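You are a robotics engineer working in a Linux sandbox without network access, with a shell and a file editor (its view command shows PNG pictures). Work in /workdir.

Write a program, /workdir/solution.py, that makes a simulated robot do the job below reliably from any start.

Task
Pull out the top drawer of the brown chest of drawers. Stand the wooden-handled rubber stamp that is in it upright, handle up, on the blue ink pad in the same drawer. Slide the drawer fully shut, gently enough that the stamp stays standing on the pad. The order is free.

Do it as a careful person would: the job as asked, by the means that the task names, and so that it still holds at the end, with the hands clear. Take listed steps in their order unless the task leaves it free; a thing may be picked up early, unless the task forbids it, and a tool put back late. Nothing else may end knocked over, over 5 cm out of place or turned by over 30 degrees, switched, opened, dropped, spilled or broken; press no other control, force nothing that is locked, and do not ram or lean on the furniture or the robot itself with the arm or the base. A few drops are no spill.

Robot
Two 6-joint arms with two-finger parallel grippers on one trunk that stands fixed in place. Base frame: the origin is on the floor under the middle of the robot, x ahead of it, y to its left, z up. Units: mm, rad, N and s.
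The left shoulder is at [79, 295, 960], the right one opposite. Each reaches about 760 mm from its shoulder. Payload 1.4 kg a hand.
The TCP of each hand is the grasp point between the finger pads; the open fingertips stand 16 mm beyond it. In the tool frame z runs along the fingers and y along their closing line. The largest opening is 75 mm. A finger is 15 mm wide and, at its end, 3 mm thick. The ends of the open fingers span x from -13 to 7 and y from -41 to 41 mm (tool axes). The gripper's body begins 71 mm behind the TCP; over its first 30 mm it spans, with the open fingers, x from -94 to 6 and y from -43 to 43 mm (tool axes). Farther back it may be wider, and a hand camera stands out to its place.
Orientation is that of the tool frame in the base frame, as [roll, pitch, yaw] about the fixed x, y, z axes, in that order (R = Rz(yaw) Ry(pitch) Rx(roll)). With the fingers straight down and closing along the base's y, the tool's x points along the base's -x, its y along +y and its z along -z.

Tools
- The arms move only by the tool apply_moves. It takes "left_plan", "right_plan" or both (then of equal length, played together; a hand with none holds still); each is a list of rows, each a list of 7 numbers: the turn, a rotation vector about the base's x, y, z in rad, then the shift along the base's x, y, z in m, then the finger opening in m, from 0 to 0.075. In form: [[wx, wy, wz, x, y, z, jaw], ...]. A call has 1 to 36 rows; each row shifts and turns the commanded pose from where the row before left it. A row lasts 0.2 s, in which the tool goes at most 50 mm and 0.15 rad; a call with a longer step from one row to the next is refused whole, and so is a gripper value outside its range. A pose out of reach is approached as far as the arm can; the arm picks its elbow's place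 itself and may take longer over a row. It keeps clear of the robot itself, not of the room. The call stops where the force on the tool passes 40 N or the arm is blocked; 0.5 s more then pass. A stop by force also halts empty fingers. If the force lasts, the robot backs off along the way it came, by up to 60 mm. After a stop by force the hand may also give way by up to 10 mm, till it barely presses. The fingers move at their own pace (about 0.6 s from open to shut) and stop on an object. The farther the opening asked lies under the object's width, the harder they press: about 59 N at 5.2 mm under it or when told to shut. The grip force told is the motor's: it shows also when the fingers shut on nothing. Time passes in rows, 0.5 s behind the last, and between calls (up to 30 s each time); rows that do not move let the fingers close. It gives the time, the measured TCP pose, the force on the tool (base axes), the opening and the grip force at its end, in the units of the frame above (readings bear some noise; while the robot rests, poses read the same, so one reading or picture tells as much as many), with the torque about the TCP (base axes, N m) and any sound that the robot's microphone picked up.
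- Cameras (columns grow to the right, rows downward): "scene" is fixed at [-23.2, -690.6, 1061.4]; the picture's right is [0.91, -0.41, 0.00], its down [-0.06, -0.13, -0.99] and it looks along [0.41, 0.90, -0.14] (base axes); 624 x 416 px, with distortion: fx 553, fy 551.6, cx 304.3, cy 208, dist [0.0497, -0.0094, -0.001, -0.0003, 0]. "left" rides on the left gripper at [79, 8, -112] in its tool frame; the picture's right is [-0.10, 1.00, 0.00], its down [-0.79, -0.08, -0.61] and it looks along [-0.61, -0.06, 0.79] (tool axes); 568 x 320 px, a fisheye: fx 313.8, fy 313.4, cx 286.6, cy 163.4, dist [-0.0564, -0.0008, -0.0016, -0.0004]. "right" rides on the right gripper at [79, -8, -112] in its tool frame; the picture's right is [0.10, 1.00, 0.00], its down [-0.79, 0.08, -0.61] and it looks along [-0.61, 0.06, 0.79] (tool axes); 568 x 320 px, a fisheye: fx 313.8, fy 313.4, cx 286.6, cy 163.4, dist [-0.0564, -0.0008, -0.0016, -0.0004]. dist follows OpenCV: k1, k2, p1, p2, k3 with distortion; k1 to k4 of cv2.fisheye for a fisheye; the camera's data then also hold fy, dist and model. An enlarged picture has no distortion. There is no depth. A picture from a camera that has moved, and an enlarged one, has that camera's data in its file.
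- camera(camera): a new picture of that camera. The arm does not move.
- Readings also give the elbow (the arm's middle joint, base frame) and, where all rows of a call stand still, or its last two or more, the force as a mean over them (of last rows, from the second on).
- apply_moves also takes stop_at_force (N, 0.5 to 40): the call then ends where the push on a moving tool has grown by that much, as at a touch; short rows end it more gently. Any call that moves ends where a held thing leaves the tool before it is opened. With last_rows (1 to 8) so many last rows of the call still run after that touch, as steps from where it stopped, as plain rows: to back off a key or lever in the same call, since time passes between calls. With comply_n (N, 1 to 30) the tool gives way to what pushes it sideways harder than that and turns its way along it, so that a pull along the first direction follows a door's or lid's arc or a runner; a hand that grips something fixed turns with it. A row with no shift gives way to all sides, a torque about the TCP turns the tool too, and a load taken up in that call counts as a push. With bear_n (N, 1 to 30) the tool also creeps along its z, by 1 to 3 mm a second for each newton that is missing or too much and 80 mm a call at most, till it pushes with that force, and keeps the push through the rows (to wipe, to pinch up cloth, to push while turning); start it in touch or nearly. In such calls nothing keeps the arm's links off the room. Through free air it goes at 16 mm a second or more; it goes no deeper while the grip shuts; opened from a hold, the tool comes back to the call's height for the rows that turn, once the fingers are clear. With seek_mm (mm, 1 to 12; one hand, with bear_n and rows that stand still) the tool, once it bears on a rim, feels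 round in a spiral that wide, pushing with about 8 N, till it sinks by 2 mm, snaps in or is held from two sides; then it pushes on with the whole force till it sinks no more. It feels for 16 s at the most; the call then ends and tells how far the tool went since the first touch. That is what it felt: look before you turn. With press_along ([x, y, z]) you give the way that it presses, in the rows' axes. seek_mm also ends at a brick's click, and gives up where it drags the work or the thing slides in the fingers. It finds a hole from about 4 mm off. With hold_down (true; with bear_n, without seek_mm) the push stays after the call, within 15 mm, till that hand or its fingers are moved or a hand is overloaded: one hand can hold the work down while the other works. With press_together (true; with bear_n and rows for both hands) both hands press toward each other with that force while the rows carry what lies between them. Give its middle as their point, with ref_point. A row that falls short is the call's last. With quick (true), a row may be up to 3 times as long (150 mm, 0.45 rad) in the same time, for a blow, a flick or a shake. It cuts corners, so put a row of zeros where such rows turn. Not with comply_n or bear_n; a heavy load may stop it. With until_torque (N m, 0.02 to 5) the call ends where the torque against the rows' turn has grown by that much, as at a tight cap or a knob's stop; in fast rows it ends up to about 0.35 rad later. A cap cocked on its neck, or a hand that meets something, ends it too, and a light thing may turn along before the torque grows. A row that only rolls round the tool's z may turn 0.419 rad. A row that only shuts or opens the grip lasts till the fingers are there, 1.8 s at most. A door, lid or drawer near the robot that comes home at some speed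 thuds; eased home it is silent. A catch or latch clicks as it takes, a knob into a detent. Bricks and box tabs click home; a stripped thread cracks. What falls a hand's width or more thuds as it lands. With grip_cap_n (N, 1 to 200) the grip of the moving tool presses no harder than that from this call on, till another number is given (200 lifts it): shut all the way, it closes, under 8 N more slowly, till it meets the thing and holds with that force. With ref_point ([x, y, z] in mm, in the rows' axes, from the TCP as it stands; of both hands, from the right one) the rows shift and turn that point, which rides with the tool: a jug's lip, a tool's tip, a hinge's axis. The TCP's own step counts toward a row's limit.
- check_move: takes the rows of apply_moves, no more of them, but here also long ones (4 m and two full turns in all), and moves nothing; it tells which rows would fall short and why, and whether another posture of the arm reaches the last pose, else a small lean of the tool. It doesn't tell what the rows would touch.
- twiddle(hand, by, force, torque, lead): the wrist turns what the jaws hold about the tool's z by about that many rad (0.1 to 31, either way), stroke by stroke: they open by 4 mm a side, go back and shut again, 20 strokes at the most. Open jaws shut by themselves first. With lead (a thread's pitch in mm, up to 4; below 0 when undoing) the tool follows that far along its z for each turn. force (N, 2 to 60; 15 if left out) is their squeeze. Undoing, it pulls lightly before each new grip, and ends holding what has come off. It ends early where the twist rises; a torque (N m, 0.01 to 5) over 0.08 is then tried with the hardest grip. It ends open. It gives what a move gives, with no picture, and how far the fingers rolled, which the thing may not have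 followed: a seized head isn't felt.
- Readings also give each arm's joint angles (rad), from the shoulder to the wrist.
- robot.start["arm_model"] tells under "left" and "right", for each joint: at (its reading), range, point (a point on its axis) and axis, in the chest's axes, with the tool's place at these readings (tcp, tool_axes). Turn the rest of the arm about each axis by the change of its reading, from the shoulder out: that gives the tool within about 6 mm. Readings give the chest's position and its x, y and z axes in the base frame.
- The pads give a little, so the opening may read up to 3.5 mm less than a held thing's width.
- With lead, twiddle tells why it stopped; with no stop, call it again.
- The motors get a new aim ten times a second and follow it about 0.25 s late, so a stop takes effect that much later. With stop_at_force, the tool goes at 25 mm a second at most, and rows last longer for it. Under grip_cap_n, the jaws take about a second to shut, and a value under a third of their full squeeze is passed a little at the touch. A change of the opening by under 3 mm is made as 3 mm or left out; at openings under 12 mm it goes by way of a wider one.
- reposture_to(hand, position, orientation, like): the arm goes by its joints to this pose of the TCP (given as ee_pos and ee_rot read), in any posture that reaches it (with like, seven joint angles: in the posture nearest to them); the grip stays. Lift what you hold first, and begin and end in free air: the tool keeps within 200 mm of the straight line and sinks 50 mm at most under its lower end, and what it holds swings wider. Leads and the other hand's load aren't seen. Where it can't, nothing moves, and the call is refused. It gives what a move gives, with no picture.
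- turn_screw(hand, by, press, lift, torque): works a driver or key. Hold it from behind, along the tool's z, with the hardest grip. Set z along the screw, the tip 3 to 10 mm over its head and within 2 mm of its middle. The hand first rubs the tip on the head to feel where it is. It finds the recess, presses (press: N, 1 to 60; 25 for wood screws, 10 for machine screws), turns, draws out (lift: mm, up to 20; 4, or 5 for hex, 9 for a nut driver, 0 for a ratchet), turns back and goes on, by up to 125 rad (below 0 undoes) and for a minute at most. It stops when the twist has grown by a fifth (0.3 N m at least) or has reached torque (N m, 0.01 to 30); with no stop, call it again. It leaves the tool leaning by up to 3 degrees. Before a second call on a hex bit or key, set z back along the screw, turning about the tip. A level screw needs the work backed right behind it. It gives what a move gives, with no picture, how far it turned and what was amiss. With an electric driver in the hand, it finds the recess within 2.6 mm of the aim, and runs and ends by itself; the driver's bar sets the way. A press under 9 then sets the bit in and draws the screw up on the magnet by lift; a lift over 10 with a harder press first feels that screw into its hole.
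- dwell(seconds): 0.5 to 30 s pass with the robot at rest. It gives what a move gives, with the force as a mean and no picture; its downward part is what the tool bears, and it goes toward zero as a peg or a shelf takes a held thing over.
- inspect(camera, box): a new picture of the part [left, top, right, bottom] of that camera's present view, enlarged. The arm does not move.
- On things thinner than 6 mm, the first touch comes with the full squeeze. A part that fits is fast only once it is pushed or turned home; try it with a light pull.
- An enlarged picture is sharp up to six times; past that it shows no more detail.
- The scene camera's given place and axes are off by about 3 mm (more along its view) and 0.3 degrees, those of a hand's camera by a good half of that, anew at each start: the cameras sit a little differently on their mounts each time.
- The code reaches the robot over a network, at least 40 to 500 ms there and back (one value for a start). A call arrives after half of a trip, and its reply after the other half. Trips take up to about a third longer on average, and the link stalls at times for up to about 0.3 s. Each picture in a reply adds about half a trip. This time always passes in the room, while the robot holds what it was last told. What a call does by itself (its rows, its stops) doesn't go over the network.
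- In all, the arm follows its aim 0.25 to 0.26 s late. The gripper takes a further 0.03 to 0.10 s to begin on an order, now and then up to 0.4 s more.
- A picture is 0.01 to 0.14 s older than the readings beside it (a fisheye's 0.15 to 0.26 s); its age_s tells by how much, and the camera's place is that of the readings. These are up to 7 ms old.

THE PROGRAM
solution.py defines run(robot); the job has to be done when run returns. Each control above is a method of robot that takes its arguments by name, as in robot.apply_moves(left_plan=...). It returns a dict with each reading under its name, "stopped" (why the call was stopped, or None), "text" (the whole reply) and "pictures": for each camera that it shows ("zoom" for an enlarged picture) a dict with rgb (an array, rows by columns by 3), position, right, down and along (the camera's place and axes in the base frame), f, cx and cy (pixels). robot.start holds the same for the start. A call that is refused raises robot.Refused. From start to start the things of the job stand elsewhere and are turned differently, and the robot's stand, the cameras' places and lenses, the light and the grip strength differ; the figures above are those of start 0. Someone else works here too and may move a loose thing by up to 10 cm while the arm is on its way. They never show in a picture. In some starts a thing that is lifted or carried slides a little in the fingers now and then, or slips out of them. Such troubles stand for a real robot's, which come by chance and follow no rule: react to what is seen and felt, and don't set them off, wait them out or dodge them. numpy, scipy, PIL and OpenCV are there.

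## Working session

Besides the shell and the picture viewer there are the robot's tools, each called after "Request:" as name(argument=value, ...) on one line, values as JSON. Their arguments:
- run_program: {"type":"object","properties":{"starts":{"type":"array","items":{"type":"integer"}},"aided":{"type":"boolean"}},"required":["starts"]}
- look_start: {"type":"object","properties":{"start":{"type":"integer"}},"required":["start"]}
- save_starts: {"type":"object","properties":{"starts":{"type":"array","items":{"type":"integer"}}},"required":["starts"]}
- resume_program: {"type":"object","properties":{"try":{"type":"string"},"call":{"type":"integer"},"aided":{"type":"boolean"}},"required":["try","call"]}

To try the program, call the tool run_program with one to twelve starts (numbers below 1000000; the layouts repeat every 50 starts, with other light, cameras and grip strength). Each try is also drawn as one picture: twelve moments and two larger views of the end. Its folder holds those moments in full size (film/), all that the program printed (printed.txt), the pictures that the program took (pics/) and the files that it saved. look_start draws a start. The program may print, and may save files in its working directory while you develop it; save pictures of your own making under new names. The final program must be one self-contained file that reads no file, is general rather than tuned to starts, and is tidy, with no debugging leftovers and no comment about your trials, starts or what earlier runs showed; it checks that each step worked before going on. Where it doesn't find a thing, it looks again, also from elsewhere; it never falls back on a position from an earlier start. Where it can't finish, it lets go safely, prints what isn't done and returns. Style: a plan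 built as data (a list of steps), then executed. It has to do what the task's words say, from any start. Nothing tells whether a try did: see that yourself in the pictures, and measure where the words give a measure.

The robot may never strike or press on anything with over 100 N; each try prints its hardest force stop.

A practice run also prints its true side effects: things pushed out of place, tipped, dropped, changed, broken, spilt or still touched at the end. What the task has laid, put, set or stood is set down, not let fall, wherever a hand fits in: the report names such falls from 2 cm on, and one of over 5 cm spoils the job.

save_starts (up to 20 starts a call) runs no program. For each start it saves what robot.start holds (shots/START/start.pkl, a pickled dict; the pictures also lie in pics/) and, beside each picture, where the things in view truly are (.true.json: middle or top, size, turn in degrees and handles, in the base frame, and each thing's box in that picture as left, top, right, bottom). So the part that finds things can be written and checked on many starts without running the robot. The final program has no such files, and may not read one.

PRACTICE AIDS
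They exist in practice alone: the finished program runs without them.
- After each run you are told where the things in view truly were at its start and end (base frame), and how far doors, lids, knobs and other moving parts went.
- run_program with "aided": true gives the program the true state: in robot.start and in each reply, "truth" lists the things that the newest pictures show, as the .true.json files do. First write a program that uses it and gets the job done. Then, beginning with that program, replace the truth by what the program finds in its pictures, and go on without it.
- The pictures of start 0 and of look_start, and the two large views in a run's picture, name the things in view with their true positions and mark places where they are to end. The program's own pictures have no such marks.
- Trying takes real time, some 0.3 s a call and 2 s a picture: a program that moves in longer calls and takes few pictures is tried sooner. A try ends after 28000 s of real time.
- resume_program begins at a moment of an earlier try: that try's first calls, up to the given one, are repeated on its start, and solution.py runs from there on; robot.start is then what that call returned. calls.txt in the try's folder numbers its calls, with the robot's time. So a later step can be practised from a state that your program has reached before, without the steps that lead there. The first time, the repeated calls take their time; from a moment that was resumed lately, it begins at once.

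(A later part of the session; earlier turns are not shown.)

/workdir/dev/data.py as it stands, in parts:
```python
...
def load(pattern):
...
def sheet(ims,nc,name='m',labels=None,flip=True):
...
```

```bash
cd /workdir/dev && cat p2_view.py p3_job.py dbg0.py x3.py
```

```text
# ---------------------------------------------------------------- pictures

# Corners of a finger (y counts from its inner face) and of the gripper's body, in the tool frame.
FINGER_CORNERS = np.array([[(x, y, z) for x in xs for y in (0, thick)] for xs, thick, z in
                           [((7, -8), 3, 16), ((7, -42), 12, -20), ((8, -100), 26, -55),
                            ((8, -100), 26, -70)]], float)
BODY_CORNERS = np.array(list(product((8, -98), (-50, 50), (-62, -101))), float)


class View:
    """A picture and the camera that took it."""

    def __init__(self, picture):
        self.rgb = picture["rgb"]
        self.place = np.array(picture["position"], float)
        self.axes = rotmat(rotvec(np.transpose([picture[k] for k in ("right", "down", "along")])))
        self.focal = np.array([picture["f"], picture.get("fy", picture["f"])])
        self.centre = np.array([picture["cx"], picture["cy"]])
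        self.fisheye = picture.get("model") == "fisheye"
        self.distortion = np.array(picture.get("dist", np.zeros(5)), float)

    def pixels(self, points):
        """Where points of the base frame lie in the picture."""
        local = (points - self.place) @ self.axes
        off_axis = norm(local[..., :2]) + 1e-9
        angle = np.minimum(np.arctan2(off_axis, local[..., 2]), 1.4)
        if self.fisheye:
            radius = angle * np.polyval([*self.distortion[3::-1], 1], angle ** 2)
        else:
            radius = np.tan(np.minimum(angle, 0.9))
            radius = radius * np.polyval([*self.distortion[1::-1], 1], radius ** 2)
        return local[..., :2] * (radius / off_axis)[..., None] * self.focal + self.centre

    def rays(self, pixels):
        """Unit directions, in the base frame, of these pixels."""
        undistort = cv2.fisheye.undistortPoints if self.fisheye else cv2.undistortPoints
        flat = (np.reshape(pixels, (-1, 1, 2)) - self.centre) / self.focal
        flat = undistort(flat, np.eye(3), self.distortion).reshape(np.shape(pixels))
        return unit(np.concatenate([flat, np.ones_like(flat[..., :1])], -1)) @ self.axes.T

    def at_height(self, pixels, z):
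        rays = self.rays(pixels)
        return self.place + rays * (z - self.place[2]) / rays[..., 2:]

    def lookup(self, image, points):
        """The image's values at points of the base frame; zero outside the picture."""
        column, row = np.moveaxis(np.rint(self.pixels(points)).astype(int), -1, 0)
        height, width = image.shape
        inside = (column >= 0) & (column < width) & (row >= 0) & (row < height)
        return image[row.clip(0, height - 1), column.clip(0, width - 1)] * inside


class HandView(View):
    """A hand camera's picture; `free` marks the pixels that the gripper leaves uncovered."""

    def __init__(self, picture, tcp, rot, jaw):
        super().__init__(picture)
        self.tcp, self.rot = tcp, rot
        parts = [np.vstack(pair) + [0, jaw / 2, 0] for pair in zip(FINGER_CORNERS, FINGER_CORNERS[1:])]
        covered = np.zeros(self.rgb.shape[:2], np.uint8)
        for corners in parts + [part * [1, -1, 1] for part in parts] + [BODY_CORNERS]:
            edges = np.vstack([np.linspace(a, b, 6) for a, b in combinations(corners, 2)])
            outline = cv2.convexHull(np.rint(self.pixels(tcp + edges @ rot.T)).astype(np.int32))
            cv2.fillConvexPoly(covered, outline, 1)
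        self.free = cv2.dilate(covered, np.ones((7, 7), np.uint8)) == 0

    @property
    def mount(self):
        return (self.place - self.tcp) @ self.rot

    def would_show(self, tcps, rots, points):
        """Which of the points this camera would have in sight from other tool poses."""
        in_tool = (points - tcps[:, None]) @ rots
        return self.lookup(self.free, self.tcp + in_tool @ self.rot.T)


def hidden(eyes, points, boxes):
    """Whether a box lies between each eye and each point."""
    eyes = eyes[:, None]
    spans = points - eyes + 1e-9
    blocked = np.zeros(spans.shape[:-1], bool)
    for box in np.array(boxes, float):
        low, high = (box[::2] - eyes) / spans, (box[1::2] - eyes) / spans
        blocked |= (np.minimum(low, high).max(-1).clip(0) < np.maximum(low, high).min(-1).clip(None, 1))
    return blocked


# ---------------------------------------------------------------- the job

@dataclass(frozen=True)
class Hold:
    """A way to take the drawer: the tool's pose with the drawer shut, and how it gets there."""
    kind: str
    arm: Arm
    tcp: np.ndarray
    rot: np.ndarray
    approach: np.ndarray
    width: float
    drawback: float

    @property
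    def jaw(self):
        return OPEN if self.width else 0.0


HEAD_Z, HEAD_SIZE = 66.0, 29.0
FELT_Z = FLOOR_Z + 13.5
CARRY_Z = FLOOR_Z + HEAD_Z + 30
HEAD_IN_TOOL = np.array([-3.0, 0, 0])
GRASP_JAW, BACK_OFF = 66.0, 55.0


@dataclass(frozen=True)
class Thing:
    """The pose of the stamp's head or of the pad's felt; x runs along the long side."""
    place: np.ndarray
    rot: np.ndarray

    @property
    def yaw(self):
        return np.arctan2(self.rot[1, 0], self.rot[0, 0])


class Job:
    def __init__(self, robot):
        self.robot, self.readings = robot, robot.start
        self.rng = np.random.default_rng(0)
        self.chest = self.stamp = self.pad = None
        self.clutter = []
        self.arms = [Arm(self, hand) for hand in SHOULDERS]

    def call(self, name, **arguments):
        try:
            reply = getattr(self.robot, name)(**arguments)
        except self.robot.Refused as refusal:
            raise Trouble(f"the robot refused a call ({refusal})") from refusal
        if "left_ee_pos" in reply:
            self.readings = reply
        return reply

    def obstacles(self):
        return self.chest.obstacles() + self.clutter

    # ------------------------------------------------------------ the drawer

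    def holds(self, shutting):
        """The drawer can be taken by the rim of its front, pulled by a knob or pushed."""
        chest = self.chest
        for arm in self.arms:
            for v, tilt in product(range(-280, 281, 40), (0, 20)):
                for rot in chest.axes @ attitudes([-90, 90], [tilt]):
                    yield Hold("rim", arm, chest.to_base([(FACE_U + INNER_U) / 2, v, 892]), rot,
                               70 * UP, INNER_U - FACE_U, abs(tilt) / 2)
            for rot in chest.axes @ attitudes([0], [64, 74]):
                if shutting:
                    for v, z in product((-300, -120, -60, 0, 60, 120, 300), (830, 860, 890)):
                        yield Hold("face", arm, chest.to_base([FACE_U - 16, v, z]), rot,
                                   -35 * chest.inward, 0, -40)
                else:
                    for v in (KNOB_V, -KNOB_V):
                        yield Hold("knob", arm, chest.to_base([2, v, KNOB_ROWS[0] - 2]), rot,
                                   -55 * chest.inward, KNOB_SIZE, 0)

    def best_hold(self, target):
        """The hold that takes the drawer farthest toward `target`, and how far that is."""
        chest = self.chest
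        outs = np.linspace(chest.out, target, 25)
        push = np.sign(chest.out - target) * chest.inward
        options = []
        for hold in self.holds(target < chest.out):
            arm, tcps = hold.arm, hold.tcp - outs[:, None] * chest.inward
            ways_in = tcps + np.outer([0, 0.5, 1], hold.approach)[:, None]
            if arm.ease(ways_in[:, 0], hold.rot, jaw=hold.jaw).min() < (2 if hold.width else -4):
                continue
            room = arm.ease(ways_in, hold.rot, CARCASS + SURROUNDINGS, hold.jaw).min(0)
            q = joints_for(arm.hand, tcps, hold.rot)
            strained = q + 24 * springiness(arm.hand, q, push)[0]
            count = np.cumprod((room > 5) & (joint_room(strained) > 0)
                               & (arm.clearance(strained, [], hold.width) > -8)).sum()
            if count > 1:
                merit = (abs(outs[count - 1] - chest.out) + min(room[:count].min(), 25)
                         - hold.drawback - 2 * abs(q[0] - arm.joints).max())
                options.append((merit, hold, outs[count - 1]))
        if not options:
            return None, chest.out
        return max(options, key=lambda option: option[0])[1:]

    def take_drawer(self, hold):
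        """Bring the hand to its hold. Gives the TCP's place with the drawer shut."""
        arm, drawn = hold.arm, self.chest.out * self.chest.inward
        tcp = hold.tcp - drawn
        arm.jaw = hold.jaw
        arm.travel(tcp + hold.approach, hold.rot)
        arm.settle(3)
        if hold.kind == "knob":
            self.look(arm)
        arm.glide(tcp, step=8)
        if hold.kind == "face":
            return hold.tcp
        arm.settle(4)
        if abs(arm.grip(0) - hold.width) > 6:
            raise Trouble("the fingers missed the drawer")
        return arm.pose[0] + drawn

    def slide(self, hold, origin, stop, force):
        """Slide the drawer, leading the soft joints by `force`. Gives the force that it took."""
        arm, inward = hold.arm, self.chest.inward
        sign = 1 if stop > self.chest.out else -1
        outs = np.linspace(self.chest.out, stop, 4)[1:]
        q = joints_for(arm.hand, origin - outs[:, None] * inward, hold.rot)
        lead, give = springiness(arm.hand, q, -sign * inward)
        try:
            arm.follow(q + force * lead, 8)
        finally:
            self.chest = replace(self.chest, out=(origin - arm.pose[0]) @ inward)
        print('slide', round(stop), round(self.chest.out, 1), 'force', round(force, 1), 'give', give[-1].round(2), arm.read('force'), np.degrees(rotvec(arm.pose[1] @ hold.rot.T)), arm.pose[0] - (origin - self.chest.out * inward))
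        return force + sign * (stop - self.chest.out) / give[-1]

    def slide_to(self, hold, origin, target):
        """Slide in stretches. Gives the force that the drawer slides with."""
        sign, force = np.sign(target - self.chest.out), 9.0
        while sign * (target - self.chest.out) > 6:
            if force > 32:
                raise Trouble("the drawer does not slide")
            stretch = min(abs(target - self.chest.out), 50, 2.5 * (36 - force))
            force = self.slide(hold, origin, self.chest.out + sign * stretch, force)
        return force

    def press_home(self, hold, origin, force):
        """Push harder by small steps until the drawer no longer follows."""
        stalls = 0
        while stalls < 2 and self.chest.out > -25:
            before = self.chest.out
            force = self.slide(hold, origin, before, force + 3.5)
            stalls = stalls + 1 if before - self.chest.out < 2.5 else 0
        return abs(self.chest.out) < 20

    def move_drawer(self, target):
        for _ in range(4):
            hold, reach = self.best_hold(target)
            if hold is None or abs(reach - self.chest.out) < 15:
                return
            print('hold', hold.kind, hold.arm.hand, self.chest.from_base(hold.tcp), hold.rot[:, 2], reach)
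            arm = hold.arm
            origin = self.take_drawer(hold)
            force = self.slide_to(hold, origin, max(reach, 14))
            if reach == 0:
                print('home', self.press_home(hold, origin, force))
            arm.relax()
            self.chest = replace(self.chest, out=(origin - arm.pose[0]) @ self.chest.inward if reach else 0)
            arm.grip(hold.jaw)
            arm.glide(arm.goal[0] + hold.approach, hold.rot, step=20)
            self.look(hold.arm)

    # ------------------------------------------------------------ looking

    def look(self, arm):
        reply = self.call("camera", camera=arm.hand)
        return HandView(reply["pictures"][arm.hand], *arm.pose, float(arm.read("grip_width")))

    def best_viewpoint(self, points, aims, distances, worth=1.0):
        """The arm and tool pose from which most of the points are in sight, and which they are."""
        chest, options = self.chest, []
        rots = attitudes(range(-135, 136, 15), (-20, -5, 10, 25, 40))
        sights = np.array([-0.34, 0, 0.94]) * np.array(distances)[:, None]
        for arm in self.arms:
            camera = arm.camera
            tcps = aims[:, None, None] - np.einsum("rij,dj->dri", rots, sights + camera.mount)
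            poses = np.broadcast_to(rots, tcps.shape + (3,))
            ok = arm.ease(tcps, poses) > 15
            tcps, poses = tcps[ok], poses[ok]
            if len(tcps):
                shown = camera.would_show(tcps, poses, points) & ~hidden(
                    chest.from_base(tcps + poses @ camera.mount), chest.from_base(points), chest.obstacles())
                effort = abs(joints_for(arm.hand, tcps, poses) - arm.joints).max(-1)
                merit = (shown * worth).mean(-1) * (1 - 0.08 * effort)
                best = merit.argmax()
                options.append((merit[best], arm, tcps[best], poses[best], shown[best]))
        return max(options, key=lambda option: option[0])[1:]

    # ------------------------------------------------------------ the stamp

    def goals(self):
        """Where the stamp may be taken next, as (drawback, head's place, turn on the way)."""
        stamp, pad = self.stamp, self.pad
        for askew, flip in product((0, -0.15, 0.15), (0, np.pi)):
            yield (40 * abs(askew), pad.place + HEAD_Z * UP,
                   turn(2, pad.yaw + askew + flip) @ stamp.rot.T)

    def grasp_room(self, arm, head, rots, lift):
        """Spare room for taking or leaving the stamp's head with each tool orientation."""
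        tcps = head - rots @ HEAD_IN_TOOL
        room = arm.ease(tcps, rots, jaw=GRASP_JAW)
        for shift in (lift * UP, -BACK_OFF * rots[..., 2]):
            ok = room > 0
            room[ok] = np.minimum(room, 30)[ok].clip(None, arm.ease((tcps + shift)[ok], rots[ok], jaw=GRASP_JAW))
        return room

    def best_transfer(self):
        stamp, options = self.stamp, []
        rots = attitudes(range(0, 360, 10), range(-20, 61, 10))
        for arm in self.arms:
            room = self.grasp_room(arm, stamp.place, rots, CARRY_Z - stamp.place[2])
            starts, room = rots[room > 0], room[room > 0]
            effort = abs(joints_for(arm.hand, stamp.place, starts) - arm.joints).max(-1)
            slant = np.degrees(np.arccos(-starts[:, 2, 2]))
            for drawback, head, spin in self.goals():
                both = np.minimum(room, self.grasp_room(arm, head, spin @ starts, CARRY_Z - head[2]))
                merit = both - drawback - 3 * effort - 0.2 * slant - 2 * norm(rotvec(spin))
                options += [(merit[i], both[i], arm, starts[i], head, spin) for i in np.flatnonzero(both > 0)]
        for merit, room, arm, rot, head, spin in sorted(options, key=lambda option: -option[0])[:150]:
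            way = self.carry_way(arm, stamp.place, rot, head, spin, 0.7 * min(room, 15))
            if way is not None:
                print('transfer', arm.hand, 'merit', round(merit), 'room', round(room), 'z', rot[:, 2], 'x', rot[:, 0], 'spin', np.degrees(rotvec(spin)))
                return arm, rot, head, spin, way
        raise Trouble("no hand can take the stamp")

    def carry_way(self, arm, start, rot, end, spin, need):
        """Corners of a low way for the stamp's head that keeps the arm and the stamp clear."""
        start, end = np.r_[start[:2], CARRY_Z], np.r_[end[:2], CARRY_Z]
        for detour in (0, -50, 50, -100, 100):
            corners = np.array([start, (start + end) / 2 + detour * self.chest.inward, end])
            heads = np.vstack([np.linspace(a, b, 10, endpoint=False) for a, b in zip(corners, corners[1:])])
            rots = rotmat(np.linspace(0, 1, len(heads))[:, None] * rotvec(spin)) @ rot
            gaps = box_gaps(self.chest.from_base(heads), self.obstacles())
            if (gaps.min() > min(45, gaps[0] - 1, gaps[-1] - 1)
                    and arm.ease(heads - rots @ HEAD_IN_TOOL, rots, jaw=HEAD_SIZE).min() > need):
                return corners
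        return None


import builtins, pickle, time, traceback
np.set_printoptions(precision=1, suppress=True, linewidth=170)
_out = open('out.txt', 'w')
def print(*a, **k):
    builtins.print(*a, file=_out, flush=True)
LOG = []
_call = Job.call
def call(self, name, **kw):
    r = _call(self, name, **kw)
    import inspect
    tag = '/'.join(f.function for f in inspect.stack()[1:5])
    LOG.append((tag, r, dict(aim={a.hand: a.aim for a in self.arms}, goal={a.hand: a.goal for a in self.arms}, hand=[h for h in SHOULDERS if h + '_plan' in kw], chest=self.chest and (self.chest.x, self.chest.y, self.chest.yaw, self.chest.out))))
    if name == 'apply_moves':
        a = [a for a in self.arms if a.hand + '_plan' in kw][0]
        print(f"  {len(LOG)} t={r['clock']:.0f} {a.hand[0]} {tag} n={len(kw[a.hand + '_plan'])} at", a.pose[0], 'off', a.pose[0] - a.goal[0], np.degrees(rotvec(a.pose[1] @ a.goal[1].T)), 'F', a.read('force'), 'w', a.read('grip_width'), r['stopped'] or '', [(k, r[k]) for k in r if 'reach' in k or 'sound' in k or 'hear' in k] or '')
    else:
        print(f"  {len(LOG)} {name} {tag}", [(t['name'][:8], t.get('now', t['centre'])) for t in r.get('truth', []) if t['name'] in ('top chest drawer', 'size stamp', 'ink pad')])
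    return r
Job.call = call
def true_chest(truth):
    H = np.array([t for t in truth if t['name'] == 'top chest drawer'][0]['handles']); v = H[0] - H[1]
    return Chest(*H.mean(0)[:2], np.arctan2(-v[0], v[1]))
def learn(job):
    for t in LOG[-1][1]['truth']:
        c = np.array(t['centre'])
        if t['name'] == 'size stamp':
            job.stamp = Thing(np.r_[c[:2], t['foot_top_z'][0] + HEAD_Z], turn(2, np.radians(t['yaw'])))
            if t['tilt'] > 3: print('TILT', t)
        if t['name'] == 'ink pad':
            R = turn(2, np.radians(t['yaw'])); job.pad = Thing(np.r_[c[:2], FELT_Z] + R @ [0, -36, 0], R)
        if t['name'] == 'tape measure':
            u, v, _ = job.chest.from_base(c); job.clutter = [(u - 38, u + 38, v - 38, v + 38, FLOOR_Z, 838)]
def run(robot):
    job = Job(robot)
    try:
        job.chest = true_chest(robot.start['truth'])
        job.move_drawer(job.chest.free_travel())
        c = job.chest
        cells = c.to_base([(u - c.out, v, 790) for u in range(80, int(c.out) + 70, 35) for v in range(-315, 316, 35)])
        worth = np.ones(len(cells))
        for k in range(4):
            arm, tcp, rot, shown = job.best_viewpoint(cells, cells[::7], (300, 380), worth)
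            print('view', arm.hand, c.from_base(tcp), rot[:, 2], (shown * worth).mean())
            arm.jaw = OPEN; arm.travel(tcp, rot); job.look(arm); worth = worth * np.where(shown, 0.1, 1)
            learn(job)
            if job.stamp and job.pad and k: break
        print('LAYOUT', c, c.from_base(job.stamp.place), np.degrees(job.stamp.yaw), c.from_base(job.pad.place), np.degrees(job.pad.yaw), job.clutter)
        for k in range(3):
            arm, rot, head, spin, way = job.best_transfer()
            was = job.stamp.place
            arm.jaw = GRASP_JAW
            arm.travel(job.stamp.place - rot @ HEAD_IN_TOOL - BACK_OFF * rot[:, 2], rot); arm.settle()
            job.look(arm); learn(job)
            if norm(was - job.stamp.place) < 5: break
            print('MOVED', was, job.stamp.place)
        arm.glide(job.stamp.place - rot @ HEAD_IN_TOOL, step=8); arm.settle()
        job.look(arm); learn(job)
        print('width', arm.grip(0))
        arm.glide(way[0] - rot @ HEAD_IN_TOOL, step=6)
        job.look(arm)
        R2 = spin @ rot
        arm.glide(way[1:] - R2 @ HEAD_IN_TOOL, R2, step=12); arm.settle()
        job.look(arm); print([t for t in LOG[-1][1]['truth'] if t['name'] == 'size stamp'])
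        arm.glide(head - R2 @ HEAD_IN_TOOL - 3 * UP, step=4)
        job.look(arm); print([t for t in LOG[-1][1]['truth'] if t['name'] == 'size stamp'])
        arm.relax(); arm.grip(GRASP_JAW)
        arm.glide(arm.goal[0] - BACK_OFF * R2[:, 2], step=10)
        job.look(arm); learn(job)
        print('RESULT', (job.stamp.place - job.pad.place) @ job.pad.rot, np.degrees(half_turns(job.stamp.yaw - job.pad.yaw)))
    except Exception:
        print(traceback.format_exc())
    try:
        job.move_drawer(0)
        for a in job.arms: a.park()
    except Exception:
        print(traceback.format_exc())
    finally:
        pickle.dump(LOG, open('log.pkl', 'wb'))
```

```bash
cd /workdir/dev && cat lib.py data.py t13.py t14.py t15.py knob.py x4.py; ls ../runs ../runs/014* | head -60; ls ../shots/0 ../shots/0/pics; cat ../shots/0/pics/000_scene.true.json | head -c 2500
```

```text
import pickle,sys,glob,json
src=''.join(open('/workdir/dev/'+f).read() for f in ('p1_core.py','p2_view.py'))
exec(src)
from PIL import Image
np.set_printoptions(precision=2,suppress=True,linewidth=170)
def pose(r,h): return np.array(r[h+'_ee_pos']),Rotation.from_euler('xyz',r[h+'_ee_rot']).as_matrix()
from lib import *
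def load(pattern):
    out=[]
    for f in sorted(glob.glob(f'/workdir/runs/{pattern}/log.pkl')):
        L=pickle.load(open(f,'rb'))
        for i,e in enumerate(L):
            tag,r=e[:2]
            if 'left_ee_pos' in r: m=r
            for h,p in r.get('pictures',{}).items():
                if h in SHOULDERS and len(e)>2 and e[2]['chest'] and tag.startswith('look') and 'drawer' not in tag:
                    tr={t['name']:t for t in r.get('truth',[])}
                    out.append(dict(id=f.split('/')[-2]+f':{i+1}',view=HandView(p,*pose(m,h),m[h+'_grip_width']),chest=Chest(*e[2]['chest']),truth=tr,jaw=m[h+'_grip_width'],hand=h,r=r))
    return out
def sheet(ims,nc,name='m',labels=None,flip=True):
    h,w=ims[0].shape[:2]; W=np.zeros((h*((len(ims)+nc-1)//nc),w*nc,3),np.uint8)
    for j,im in enumerate(ims):
        if im.ndim==2: im=np.dstack([im]*3)
        im=np.ascontiguousarray(im[::-1,::-1] if flip else im)
        if labels: cv2.putText(im,labels[j],(3,14),0,0.5,(255,0,0),1)
        W[(j//nc)*h:(j//nc+1)*h,(j%nc)*w:(j%nc+1)*w]=im
    Image.fromarray(W).save(f'/workdir/pics/{name}.png')
import pickle,time,sys
exec(open('/workdir/solution.py').read().replace("open('out.txt', 'w')","sys.stdout"))
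LAY={0:((585,0,0),(103,-146,-48),(212,28,-155)),1:((635,-50,0),(89,137,-162),(257,216,136)),2:((635,0,0),(136,10,-175),(188,178,-28)),3:((585,-50,0),(251,99,52),(257,230,-11)),4:((590,-590,-45),(175,18,-73),(344,187,-175)),5:((591,-96,-45),(353,-80,-80),(276,117,143)),6:((585,-100,0),(148,-183,84),(131,168,13)),7:((585,0,0),(107,-55,102),(200,169,-70)),8:((535,-50,0),(166,14,-133),(229,163,68)),9:((635,0,0),(161,68,115),(170,249,163)),10:((585,-100,0),(261,-91,-105),(122,30,-174)),11:((585,-50,0),(168,57,105),(204,196,-19)),12:((635,0,0),(121,80,169),(151,212,1)),13:((535,-100,0),(206,-39,158),(253,190,75)),14:((535,0,0),(233,-170,-54),(204,62,154)),16:((535,0,0),(113,82,42),(234,200,-92)),18:((590,-95,-45),(266,-83,154),(303,103,43))}
class R: pass
for i,(c,s,p) in LAY.items():
    r=R(); r.start=pickle.load(open(f'/workdir/shots/{i}/start.pkl','rb'))
    job=Job(r); ch=Chest(c[0],c[1],np.radians(c[2])); job.chest=ch=replace(ch,out=ch.free_travel()-8)
    job.stamp=Thing(ch.to_base([s[0]-ch.out,s[1],835]),turn(2,np.radians(s[2]+c[2])))
    Rp=turn(2,np.radians(p[2]+c[2])); job.pad=Thing(ch.to_base([p[0]-ch.out,p[1],FELT_Z])+Rp@[0,-36,0],Rp)
    t=time.time(); print(i,ch.from_base(job.stamp.place),ch.from_base(job.pad.place))
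    try: job.best_transfer()
    except Trouble as e: print('   ',e)
print(time.time()-t)
from data import *
D=load('014_start[2367]')
print(len(D))
sel=[]
for s in ('start2:','start7:','start3:'):
    d=[x for x in D if s in x['id']]; sel+=[d[0],d[-7],d[-6],d[-5],d[-3],d[-1]]
ims=[]
for d in sel:
    im=d['view'].rgb.copy(); e=cv2.morphologyEx(d['view'].free.astype('u1'),cv2.MORPH_GRADIENT,np.ones((2,2)))>0; im[e]=(0,255,0); ims.append(im)
sheet(ims,3,labels=[d['id'] for d in sel])
from data import *
D=load('01[34]_*')
print(len(D))
import matplotlib; matplotlib.use('Agg'); import matplotlib.pyplot as plt
sel=[]
for s in sorted({d['id'].split(':')[0] for d in D if '014' in d['id']}):
    d=[x for x in D if x['id'].startswith(s+':')]; sel+=[d[-5]]
fig,ax=plt.subplots(len(sel)//2,6,figsize=(19,15))
for k,d in enumerate(sel):
    rgb=cv2.GaussianBlur(d['view'].rgb,(0,0),1).astype(float); l=np.log(rgb+8)
    a=ax.flat[3*k:3*k+3]; a[0].imshow(d['view'].rgb[::-1,::-1][100:,150:420]); a[0].set_title(d['id']); a[0].axis('off')
    m=d['view'].free.copy(); m[:,:100]=0; m[:,470:]=0; m[230:]=0
    P=l[m][::7]; C=rgb[m][::7]/255
    a[1].scatter(P[:,1],P[:,0]-P[:,2],c=C*.8,s=2); a[1].set_xlim(2.5,5.7); a[1].set_ylim(-.3,1.3); a[1].grid()
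    a[2].scatter(P[:,1],P[:,0]-P[:,1],c=C*.8,s=2); a[2].set_xlim(2.5,5.7); a[2].set_ylim(-.15,.6); a[2].grid()
plt.tight_layout(); plt.savefig('../pics/m.png',dpi=95)
from camlib import *
def knob_blobs(rgb):
    logs=np.log(rgb.astype('f4')+6)
    red=logs[...,0]-logs[...,1]; blue=logs[...,2]
    H,W=red.shape; found=[]
    for r in (3.5,4.5,6,8,10.5,14,18):
        disc=np.zeros((2*int(r)+3,)*2,'f4'); yy,xx=np.indices(disc.shape)-(int(r)+1)
        disc=np.clip(r+.5-np.hypot(xx,yy),0,1).astype('f4'); disc/=disc.sum()
        def ring(img):
            soft=cv2.GaussianBlur(img,(0,0),0.3*r)
            return np.sort([cv2.warpAffine(soft,np.array([[1,0,1.7*r*np.cos(a)],[0,1,1.7*r*np.sin(a)]]),(W,H),borderMode=cv2.BORDER_REPLICATE) for a in np.arange(12)*np.pi/6],0)
        wood=ring(red)[2]; pale=wood-cv2.filter2D(red,-1,disc)
        bright=cv2.filter2D(blue,-1,disc)-ring(blue)[8]
        score=np.where((wood>0.1)&(pale>0.04)&(bright>0.1),pale+0.25*bright,0).astype('f4')
        peak=(score==cv2.dilate(score,np.ones((5,5))))&(score>0.12)
        found+=[(score[y,x]*r**0.25,x,y,r) for y,x in zip(*np.nonzero(peak))]
    out=[]
    for s,x,y,r in sorted(found,reverse=True):
        if all(np.hypot(x-a,y-b)>1.5*(r+c) for a,b,c in out): out.append((x,y,r))
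    return out,None
def run(robot):
    job = Job(robot)
    job.chest = true_chest(robot.start['truth'])
    rng = np.random.default_rng(1)
    for a in job.arms:
        for p, t in (((280, 20, 1000), 0), ((440, 100, 900), 40), ((380, -80, 860), 10)):
            sg = 1 if a.hand == 'left' else -1
            a.travel(np.array([p[0], sg * (250 - p[1]), p[2]], float), attitudes([0], [t])[0])
            q0 = joints_for(a.hand, *a.aim)
            for d in (0.06, 0.03, 0.0, -0.01, -0.06, -0.03, 0, 0.005, 0.01):
                s = np.array([1, -1, 1, 1, 1, 1])
                b = a.joints
                a.follow([q0 + d * s], 8)
                print('Q', a.hand, d, 'lead', 1000 * (q0 + d * s - a.joints) * s, 'moved', 1000 * (a.joints - b) * s)
../runs:
002_start1
004_start0
005_start0
005_start4
005_start8
006_start3
007_start13
007_start5
008_start1
008_start10
008_start11
008_start12
008_start14
008_start15
008_start16
008_start18
008_start2
008_start6
008_start7
008_start9
009_start5
010_start12
011_start12
012_start0
012_start13
012_start4
013_start0
013_start1
013_start13
013_start4
013_start5
013_start8
014_start0
014_start10
014_start13
014_start14
014_start2
014_start3
014_start6
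014_start7
014_start8
014_start9
015_start3
015_start9

../runs/014_start0:
calls.txt
film
film.png
log.pkl
out.txt
pics
printed.txt
solution.py

../runs/014_start10:
calls.txt
film
film.png
../shots/0:
pics
start.pkl

../shots/0/pics:
000_left.json
000_left.png
000_left.true.json
000_right.json
000_right.png
000_right.true.json
000_scene.json
000_scene.png
000_scene.true.json
{"time_s": 0.0, "things": [{"name": "top chest drawer", "centre": [755.0, 0.0, 810.0], "handles": [[585.0, 201.0, 831.0], [585.0, -201.0, 831.0]], "moves": "slides", "axis": [-1.0, 0.0, 0.0], "now": 0.0, "shut_open": [0.0, 343.0], "box": [361, 189, 626, 392]}, {"name": "heel strap", "centre": [650.0, 190.0, 1015.0], "handles": [[666.0, 210.0, 1016.0]], "moves": "turns", "axis": [0.0, 0.0, 1.0], "pivot": [670.0, 165.0, 1009.0], "now": 0.0, "shut_open": [0.0, 150.0], "box": [423, 145, 450, 159]}, {"name": "heel strap", "centre": [650.0, 280.0, 1015.0], "handles": [[666.0, 259.0, 1016.0]], "moves": "turns", "axis": [0.0, 0.0, -1.0], "pivot": [670.0, 304.0, 1009.0], "now": 0.0, "shut_open": [0.0, 150.0], "box": [397, 144, 425, 156]}, {"name": "left finished sandal", "centre": [701.0, 191.0, 991.0], "size": [153.0, 73.0, 82.0], "yaw": 0.0, "tilt": 0, "foot_top_z": [950.0, 1032.0], "box": [419, 145, 490, 186]}, {"name": "right finished sandal", "centre": [701.0, 279.0, 991.0], "size": [153.0, 73.0, 82.0], "yaw": 0.0, "tilt": 0, "foot_top_z": [950.0, 1032.0], "box": [393, 144, 447, 182]}]}
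```

View /workdir/start0/pics/000_scene.png

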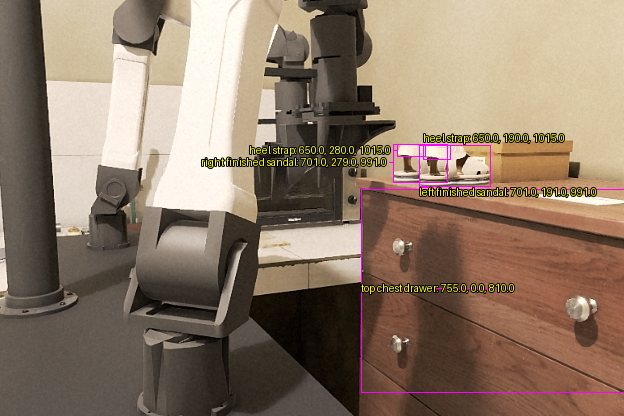

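```bash
cd /workdir/dev && cat > t16.py <<'E'
from data import *
D=load('014_*')
sel=[]
for s in sorted({d['id'].split(':')[0] for d in D}):
    d=[x for x in D if x['id'].startswith(s+':')]; sel+=[d[-6]]
sheet([d['view'].rgb for d in sel[:9]],3,labels=[d['id'] for d in sel])
E
python t16.py
```

```text
(no output)
```

View /workdir/pics/m.png

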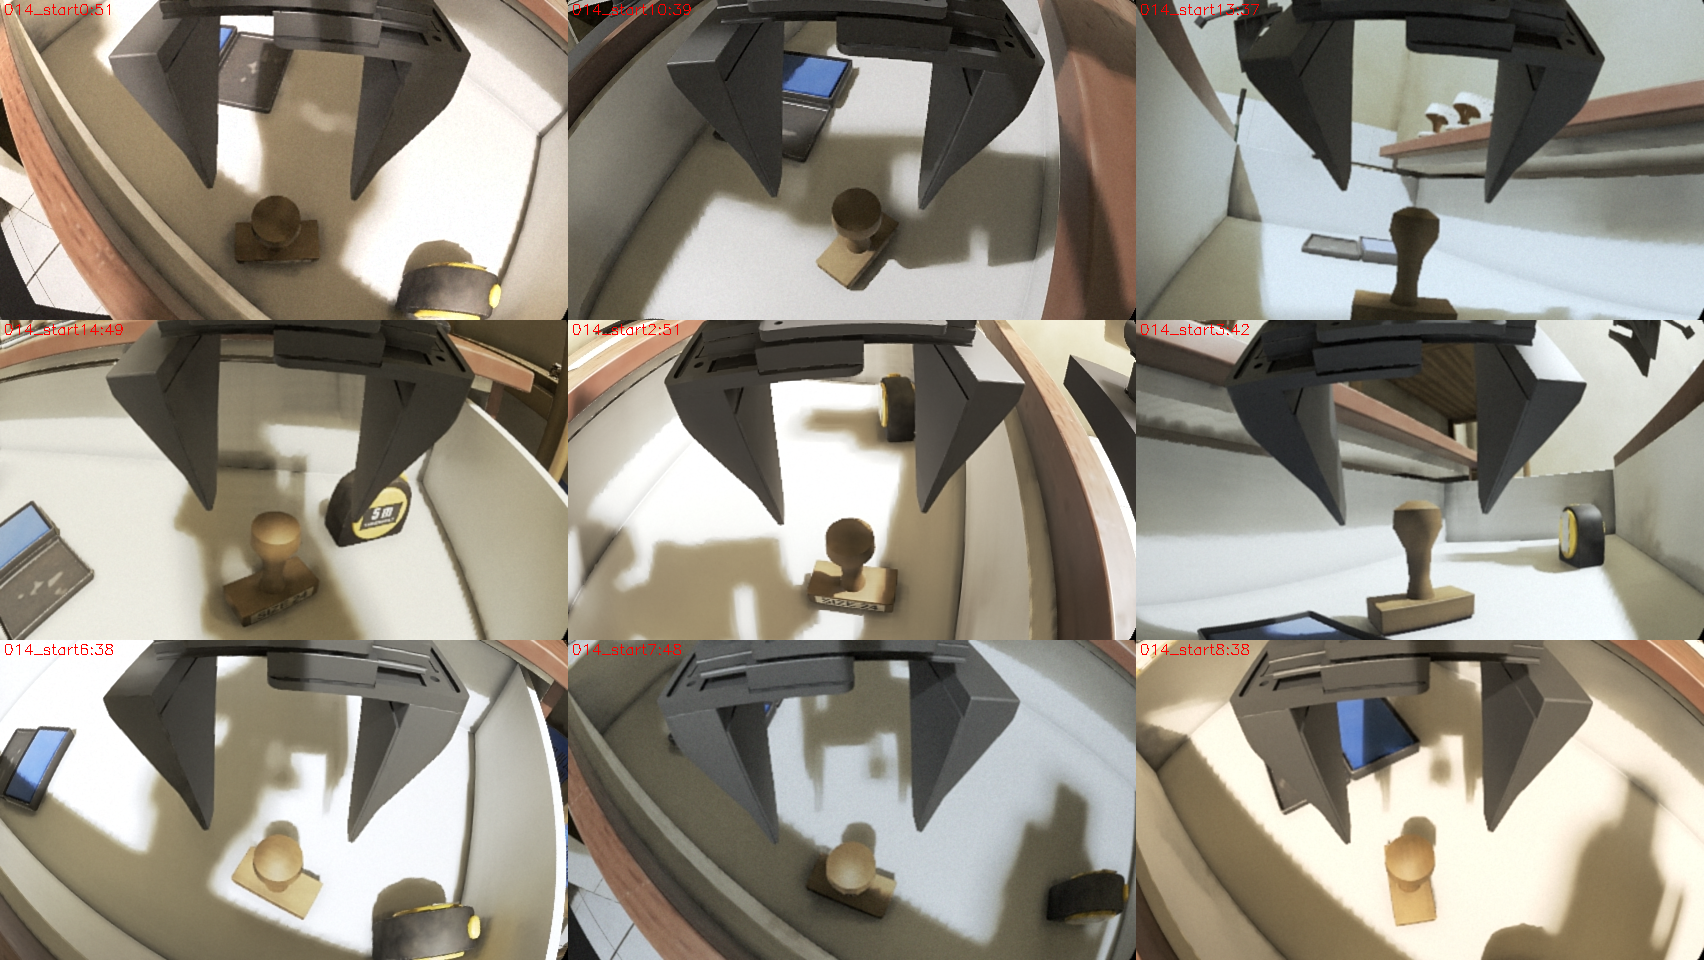

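```bash
cd /workdir/runs && for s in 0 2 3 7 9 13; do echo "== $s"; grep -E "^slide|home|click|thud|stopped|hold" 014_start$s/out.txt | tail -14 | cut -c1-210; done | head -100; cat 015_start3/out.txt | grep Q | head -20
```

```text
== 0
  88 t=180 r send/follow/slide/press_home n=5 at [581.5 108.5 831.9] off [129.9 -11.5   1.9] [-1.3  0.  -2.1] F [-16.9  -1.2   0.6] w 0.0  
slide 16 12.5 force 17.4 give 3.2 [-16.9  -1.2   0.6] [-1.3  0.  -2.1] [  0.  -11.5   1.9]
  89 t=181 r send/follow/slide/press_home n=4 at [588.4 107.9 832.4] off [136.8 -12.1   2.4] [-0.1 -0.1 -1.4] F [-17.2  -2.4   0. ] w 0.0  
slide 12 5.6 force 19.9 give 3.2 [-17.2  -2.4   0. ] [-0.1 -0.1 -1.4] [  0.  -12.1   2.4]
  90 t=183 r send/follow/slide/press_home n=4 at [600.  107.4 832.7] off [148.4 -12.6   2.7] [ 1.  -0.5 -1.3] F [-19.   -5.1  -0.4] w 0.0  [('heard', 'click')]
slide 6 -6.0 force 21.2 give 3.2 [-19.   -5.1  -0.4] [ 1.  -0.5 -1.3] [  0.  -12.6   2.7]
  91 t=184 r send/follow/slide/press_home n=4 at [601.4 106.9 832.3] off [149.8 -13.1   2.3] [-1.3  0.5 -2.1] F [-28.2  -8.2   1.5] w 0.0  
slide -6 -7.4 force 21.1 give 3.2 [-28.2  -8.2   1.5] [-1.3  0.5 -2.1] [  0.  -13.1   2.3]
  92 t=186 r send/follow/slide/press_home n=4 at [596.5 104.  823.6] off [144.9 -16.   -6.4] [-3.8  2.3 -2.1] F [-5.2 -5.   2.3] w 0.0 stopped in row 3 (right hand): the force on the tool passed its limit at 40
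    print('home', self.press_home(hold, origin, force))
  File "solution.py", line 592, in press_home
    force = self.slide(hold, origin, before, force + 3.5)
    raise Trouble(f"the {self.hand} arm was stopped ({stop})")
<run_path>.Trouble: the right arm was stopped (stopped in row 3 (right hand): the force on the tool passed its limit at 40 N (the readings are from after the stop); the commanded pose is now the measured one)
== 2
slide 46 48.6 force 13.6 give 2.87 [-19.3  -4.2   4.2] [-1.  -0.3 -1.9] [ 0.  -5.7  6.5]
slide 14 14.3 force 14.3 give 2.86 [-18.3  -4.7   1.9] [-0.3 -0.6 -1.7] [ 0.  -6.3  7.4]
  91 t=167 r send/follow/slide/press_home n=5 at [633.7  52.8 838.5] off [173.4  -7.2   8.5] [ 0.  -0.5 -1.3] F [-19.6  -4.    1.4] w 0.0  
slide 14 10.3 force 17.9 give 2.86 [-19.6  -4.    1.4] [ 0.  -0.5 -1.3] [ 0.  -7.2  8.5]
  92 t=169 r send/follow/slide/press_home n=4 at [639.9  51.9 838.9] off [179.6  -8.1   8.9] [ 0.7 -0.7 -0.9] F [-18.5  -1.7   1.1] w 0.0  
slide 10 4.1 force 20.0 give 2.86 [-18.5  -1.7   1.1] [ 0.7 -0.7 -0.9] [ 0.  -8.1  8.9]
  93 t=170 r send/follow/slide/press_home n=4 at [642.7  51.4 838.6] off [182.4  -8.6   8.6] [-0.3  0.2 -1.4] F [-27.2  -6.5   3.4] w 0.0  [('heard', 'click')]
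slide 4 1.3 force 21.4 give 2.85 [-27.2  -6.5   3.4] [-0.3  0.2 -1.4] [ 0.  -8.6  8.6]
  94 t=171 r send/follow/slide/press_home n=4 at [639.1  48.7 828.6] off [178.8 -11.3  -1.4] [-2.3  2.1 -1.5] F [-3.1 -0.3  0.3] w 0.0 stopped in row 3 (right hand): the force on the tool passed its limit at 40
    print('home', self.press_home(hold, origin, force))
  File "solution.py", line 592, in press_home
    force = self.slide(hold, origin, before, force + 3.5)
    raise Trouble(f"the {self.hand} arm was stopped ({stop})")
<run_path>.Trouble: the right arm was stopped (stopped in row 3 (right hand): the force on the tool passed its limit at 40 N (the readings are from after the stop); the commanded pose is now the measured one)
== 3
slide 86 95.8 force 9.0 give 2.81 [-18.2  -6.6   3. ] [-1.6  0.3 -1. ] [ 0.  -2.9  3.5]
slide 46 50.6 force 12.3 give 2.88 [-17.5  -2.7   3.2] [-1.2  0.1 -1. ] [ 0.  -3.7  4.3]
slide 14 16.4 force 14.0 give 2.91 [-20.2  -5.5   4. ] [-0.6  0.2 -1.2] [ 0.  -4.1  4.6]
  80 t=159 r send/follow/slide/press_home n=5 at [580.1  65.  835.3] off [122.6  -5.    5.3] [-0.1 -0.2 -1.2] F [-19.7  -3.8   1. ] w 0.0  
slide 16 13.9 force 18.3 give 2.91 [-19.7  -3.8   1. ] [-0.1 -0.2 -1.2] [ 0.  -5.   5.3]
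  81 t=161 r send/follow/slide/press_home n=4 at [586.1  64.3 835.6] off [128.6  -5.7   5.6] [ 0.7 -0.5 -0.6] F [-19.   -2.4  -0.6] w 0.0  
slide 14 7.9 force 20.9 give 2.91 [-19.   -2.4  -0.6] [ 0.7 -0.5 -0.6] [ 0.  -5.7  5.6]
  82 t=162 r send/follow/slide/press_home n=4 at [594.8  64.1 836. ] off [137.3  -5.9   6. ] [ 1.4 -0.6 -0.3] F [-17.5  -1.3  -0.6] w 0.0  [('heard', 'click')]
slide 8 -0.8 force 22.4 give 2.92 [-17.5  -1.3  -0.6] [ 1.4 -0.6 -0.3] [ 0.  -5.9  6. ]
  83 t=164 r send/follow/slide/press_home n=4 at [596.7  63.5 835.5] off [139.2  -6.5   5.5] [ 0.6  0.  -0.5] F [-29.1  -7.6   3.4] w 0.0  
slide -1 -2.7 force 22.9 give 2.92 [-29.1  -7.6   3.4] [ 0.6  0.  -0.5] [ 0.  -6.5  5.5]
  84 t=166 r send/follow/slide/press_home n=4 at [597.3  63.  836. ] off [139.8  -7.    6. ] [-0.2  0.4 -1. ] F [-32.2  -6.9   3.6] w 0.0  
slide -3 -3.3 force 25.7 give 2.92 [-32.2  -6.9   3.6] [-0.2  0.4 -1. ] [ 0. -7.  6.]
home True
== 7
  86 t=186 r send/follow/slide/press_home n=5 at [581.4 108.8 832.4] off [128.7 -11.2   2.4] [-1.1  0.  -2.1] F [-18.5  -3.7   0.8] w 0.0  
slide 16 12.6 force 16.4 give 3.2 [-18.5  -3.7   0.8] [-1.1  0.  -2.1] [  0.  -11.2   2.4]
  87 t=188 r send/follow/slide/press_home n=4 at [588.3 108.4 832.6] off [135.6 -11.6   2.6] [-0.2 -0.2 -1.7] F [-19.   -3.5   0. ] w 0.0  
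slide 13 5.7 force 19.0 give 3.2 [-19.   -3.5   0. ] [-0.2 -0.2 -1.7] [  0.  -11.6   2.6]
  88 t=189 r send/follow/slide/press_home n=4 at [599.8 107.8 832.9] off [147.1 -12.2   2.9] [ 0.8 -0.5 -1.3] F [-17.   -0.8  -1.7] w 0.0  
slide 6 -5.8 force 20.3 give 3.2 [-17.   -0.8  -1.7] [ 0.8 -0.5 -1.3] [  0.  -12.2   2.9]
  89 t=191 r send/follow/slide/press_home n=4 at [605.  108.2 832.8] off [152.3 -11.8   2.8] [-0.2 -0.2 -1.8] F [-25.8  -8.3   1.7] w 0.0  [('heard', 'click')]
slide -6 -11.0 force 20.2 give 3.2 [-25.8  -8.3   1.7] [-0.2 -0.2 -1.8] [  0.  -11.8   2.8]
  90 t=192 r send/follow/slide/press_home n=4 at [600.7 106.  826.8] off [148.  -14.   -3.2] [-3.3  2.  -1.5] F [-10.   -6.4   1.4] w 0.0 stopped in row 3 (right hand): the force on the tool passed its limit at
    print('home', self.press_home(hold, origin, force))
  File "solution.py", line 592, in press_home
    force = self.slide(hold, origin, before, force + 3.5)
    raise Trouble(f"the {self.hand} arm was stopped ({stop})")
<run_path>.Trouble: the right arm was stopped (stopped in row 3 (right hand): the force on the tool passed its limit at 40 N (the readings are from after the stop); the commanded pose is now the measured one)
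== 9
slide 89 91.4 force 11.3 give 2.84 [-17.7  -5.8   0.2] [-0.6 -0.6 -1.3] [ 0.  -3.1  4.3]
slide 41 42.0 force 12.1 give 2.87 [-18.7  -3.8   1.9] [-0.4 -0.5 -1.4] [ 0.  -3.8  4.4]
slide 14 14.6 force 12.3 give 2.86 [-18.6  -6.3   2. ] [-0.2 -0.2 -1.2] [ 0.  -3.9  5.2]
  88 t=169 r send/follow/slide/press_home n=5 at [632.6  55.1 835.8] off [171.5  -4.9   5.8] [ 0.2 -0.5 -0.9] F [-13.   -0.8   1.4] w 0.0  
slide 15 11.4 force 16.0 give 2.86 [-13.   -0.8   1.4] [ 0.2 -0.5 -0.9] [ 0.  -4.9  5.8]
  89 t=171 r send/follow/slide/press_home n=4 at [639.1  54.4 836. ] off [178.   -5.6   6. ] [ 0.8 -0.9 -0.7] F [-17.1  -3.1   1.7] w 0.0  
slide 11 4.9 force 18.4 give 2.86 [-17.1  -3.1   1.7] [ 0.8 -0.9 -0.7] [ 0.  -5.6  6. ]
  90 t=172 r send/follow/slide/press_home n=4 at [642.1  53.8 835.9] off [181.   -6.2   5.9] [ 0.1 -0.3 -0.9] F [-26.3  -7.3   1.8] w 0.0  [('heard', 'click')]
slide 5 1.9 force 19.6 give 2.86 [-26.3  -7.3   1.8] [ 0.1 -0.3 -0.9] [ 0.  -6.2  5.9]
  91 t=174 r send/follow/slide/press_home n=4 at [642.9  53.1 835.9] off [181.8  -6.9   5.9] [-0.6 -0.1 -1.7] F [-29.3  -4.9   4. ] w 0.0  
slide 2 1.1 force 22.0 give 2.85 [-29.3  -4.9   4. ] [-0.6 -0.1 -1.7] [ 0.  -6.9  5.9]
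  92 t=175 r send/follow/slide/press_home n=5 at [643.8  52.3 836.1] off [182.7  -7.7   6.1] [-0.8  0.1 -1.8] F [-31.3  -5.6   3.4] w 0.0  
slide 1 0.2 force 25.2 give 2.85 [-31.3  -5.6   3.4] [-0.8  0.1 -1.8] [ 0.  -7.7  6.1]
home True
== 13
slide 110 110.5 force 11.6 give 6.48 [-21.9   5.8  -4.6] [ 1.5 -0.5  0.5] [ 0.   5.1 -1.1]
hold face left [  9. -60. 830.] [ 1.   0.  -0.3] 0.0
slide 64 74.4 force 9.0 give 3.41 [-18.1  10.3   2.2] [2.6 0.4 0.7] [ 0.   6.4 -1.8]
slide 24 27.2 force 12.0 give 3.46 [-18.6   8.7   1.5] [1.5 0.3 1.2] [ 0.   7.5 -1. ]
slide 14 15.4 force 12.9 give 3.47 [-21.3  12.8   3.5] [1.1 0.4 1.2] [ 0.   7.8 -0.9]
  74 t=144 l send/follow/slide/press_home n=5 at [ 533.6 -151.1  829.9] off [103.6   8.9  -0.1] [0.4 0.3 1. ] F [-17.    4.3   0.3] w 0.0  
slide 15 10.4 force 16.8 give 3.47 [-17.    4.3   0.3] [0.4 0.3 1. ] [ 0.   8.9 -0.1]
  75 t=145 l send/follow/slide/press_home n=4 at [ 543.7 -150.4  830.4] off [113.7   9.6   0.4] [-0.9  0.3  0.5] F [-17.5   4.9  -0.9] w 0.0  [('heard', 'click')]
slide 10 0.3 force 18.8 give 3.47 [-17.5   4.9  -0.9] [-0.9  0.3  0.5] [0.  9.6 0.4]
  76 t=147 l send/follow/slide/press_home n=4 at [ 544.9 -149.7  830.1] off [114.9  10.3   0.1] [1.5 1.2 0.8] F [-25.7   9.4   3.4] w 0.0  
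slide 0 -0.9 force 19.4 give 3.48 [-25.7   9.4   3.4] [1.5 1.2 0.8] [ 0.  10.3  0.1]
  77 t=148 l send/follow/slide/press_home n=5 at [ 546.  -148.7  830.3] off [116.   11.3   0.3] [1.9 1.  1.2] F [-28.3   6.9   1.4] w 0.0  
slide -1 -2.0 force 22.6 give 3.48 [-28.3   6.9   1.4] [1.9 1.  1.2] [ 0.  11.3  0.3]
home True
Q left 0.06 lead [ 2.9  4.   0.7  7.1 10.8  6.5] moved [57.1 64.3 58.4 57.7 52.  51.9]
Q left 0.03 lead [ -3.8  -8.3 -11.4  -4.   -6.3  -4.3] moved [-23.3 -17.7 -17.9 -19.  -12.9 -19.2]
Q left 0.0 lead [ -2.7 -11.  -13.3  -1.7  -7.8  -6.3] moved [-31.1 -27.4 -28.  -32.2 -28.4 -28.1]
Q left -0.01 lead [-4.  -6.2 -6.2 -9.1 -6.5 -7.6] moved [ -8.7 -14.8 -17.1  -2.6 -11.3  -8.7]
Q left -0.06 lead [-2.5 -7.  -7.7 -6.  -9.4 -3.9] moved [-51.5 -49.2 -48.5 -53.1 -47.1 -53.7]
Q left -0.03 lead [2.8 2.3 2.1 4.7 5.2 1.3] moved [24.6 20.7 20.2 19.2 15.4 24.7]
Q left 0 lead [3.6 7.8 3.1 6.1 5.4 2. ] moved [29.2 24.5 29.  28.6 29.8 29.3]
Q left 0.005 lead [2.  2.8 1.1 4.2 7.3 2.4] moved [ 6.7 10.   7.   6.9  3.1  4.7]
Q left 0.01 lead [2.9 3.9 1.3 1.3 6.1 4.5] moved [4.1 3.9 4.8 7.9 6.2 2.9]
Q left 0.06 lead [3.8 8.6 6.1 3.9 6.  1.8] moved [54.1 42.3 59.5 45.3 56.1 55. ]
Q left 0.03 lead [ -0.7 -10.1 -10.3  -5.4  -6.7   0.2] moved [-25.4 -11.3 -13.6 -20.7 -17.2 -28.4]
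Q left 0.0 lead [ -4.3 -11.4 -12.7  -1.2  -6.4  -6.1] moved [-26.4 -28.8 -27.6 -34.1 -30.3 -23.7]
Q left -0.01 lead [-2.9 -9.8 -8.7 -4.9 -5.4 -6.8] moved [-11.4 -11.6 -14.   -6.3 -11.   -9.3]
Q left -0.06 lead [ -2.   -9.7 -13.1  -3.4  -6.2  -5. ] moved [-51.  -50.1 -45.6 -51.5 -49.2 -51.8]
Q left -0.03 lead [ 4.3 13.2  7.1  5.2  5.1  1.4] moved [23.7  7.2  9.7 21.4 18.7 23.7]
Q left 0 lead [ 2.8 11.5  5.2  4.9  5.2  3. ] moved [31.5 31.6 31.9 30.3 29.9 28.4]
Q left 0.005 lead [ 2.1 12.9  6.7  9.2  9.1  6.1] moved [5.7 3.7 3.5 0.6 1.2 1.9]
Q left 0.01 lead [ 4.7 11.1  4.1 11.7  5.3  6.2] moved [2.4 6.8 7.6 2.6 8.8 4.8]
Q left 0.06 lead [ 3.9 12.   6.9  3.6  2.9  1.7] moved [61.4 41.5 38.4 70.9 49.5 67.2]
Q left 0.03 lead [-3.3 -7.2 -4.5 -9.9 -7.5 -4.2] moved [-22.7 -10.7 -18.6 -16.6 -19.6 -24.1]
```

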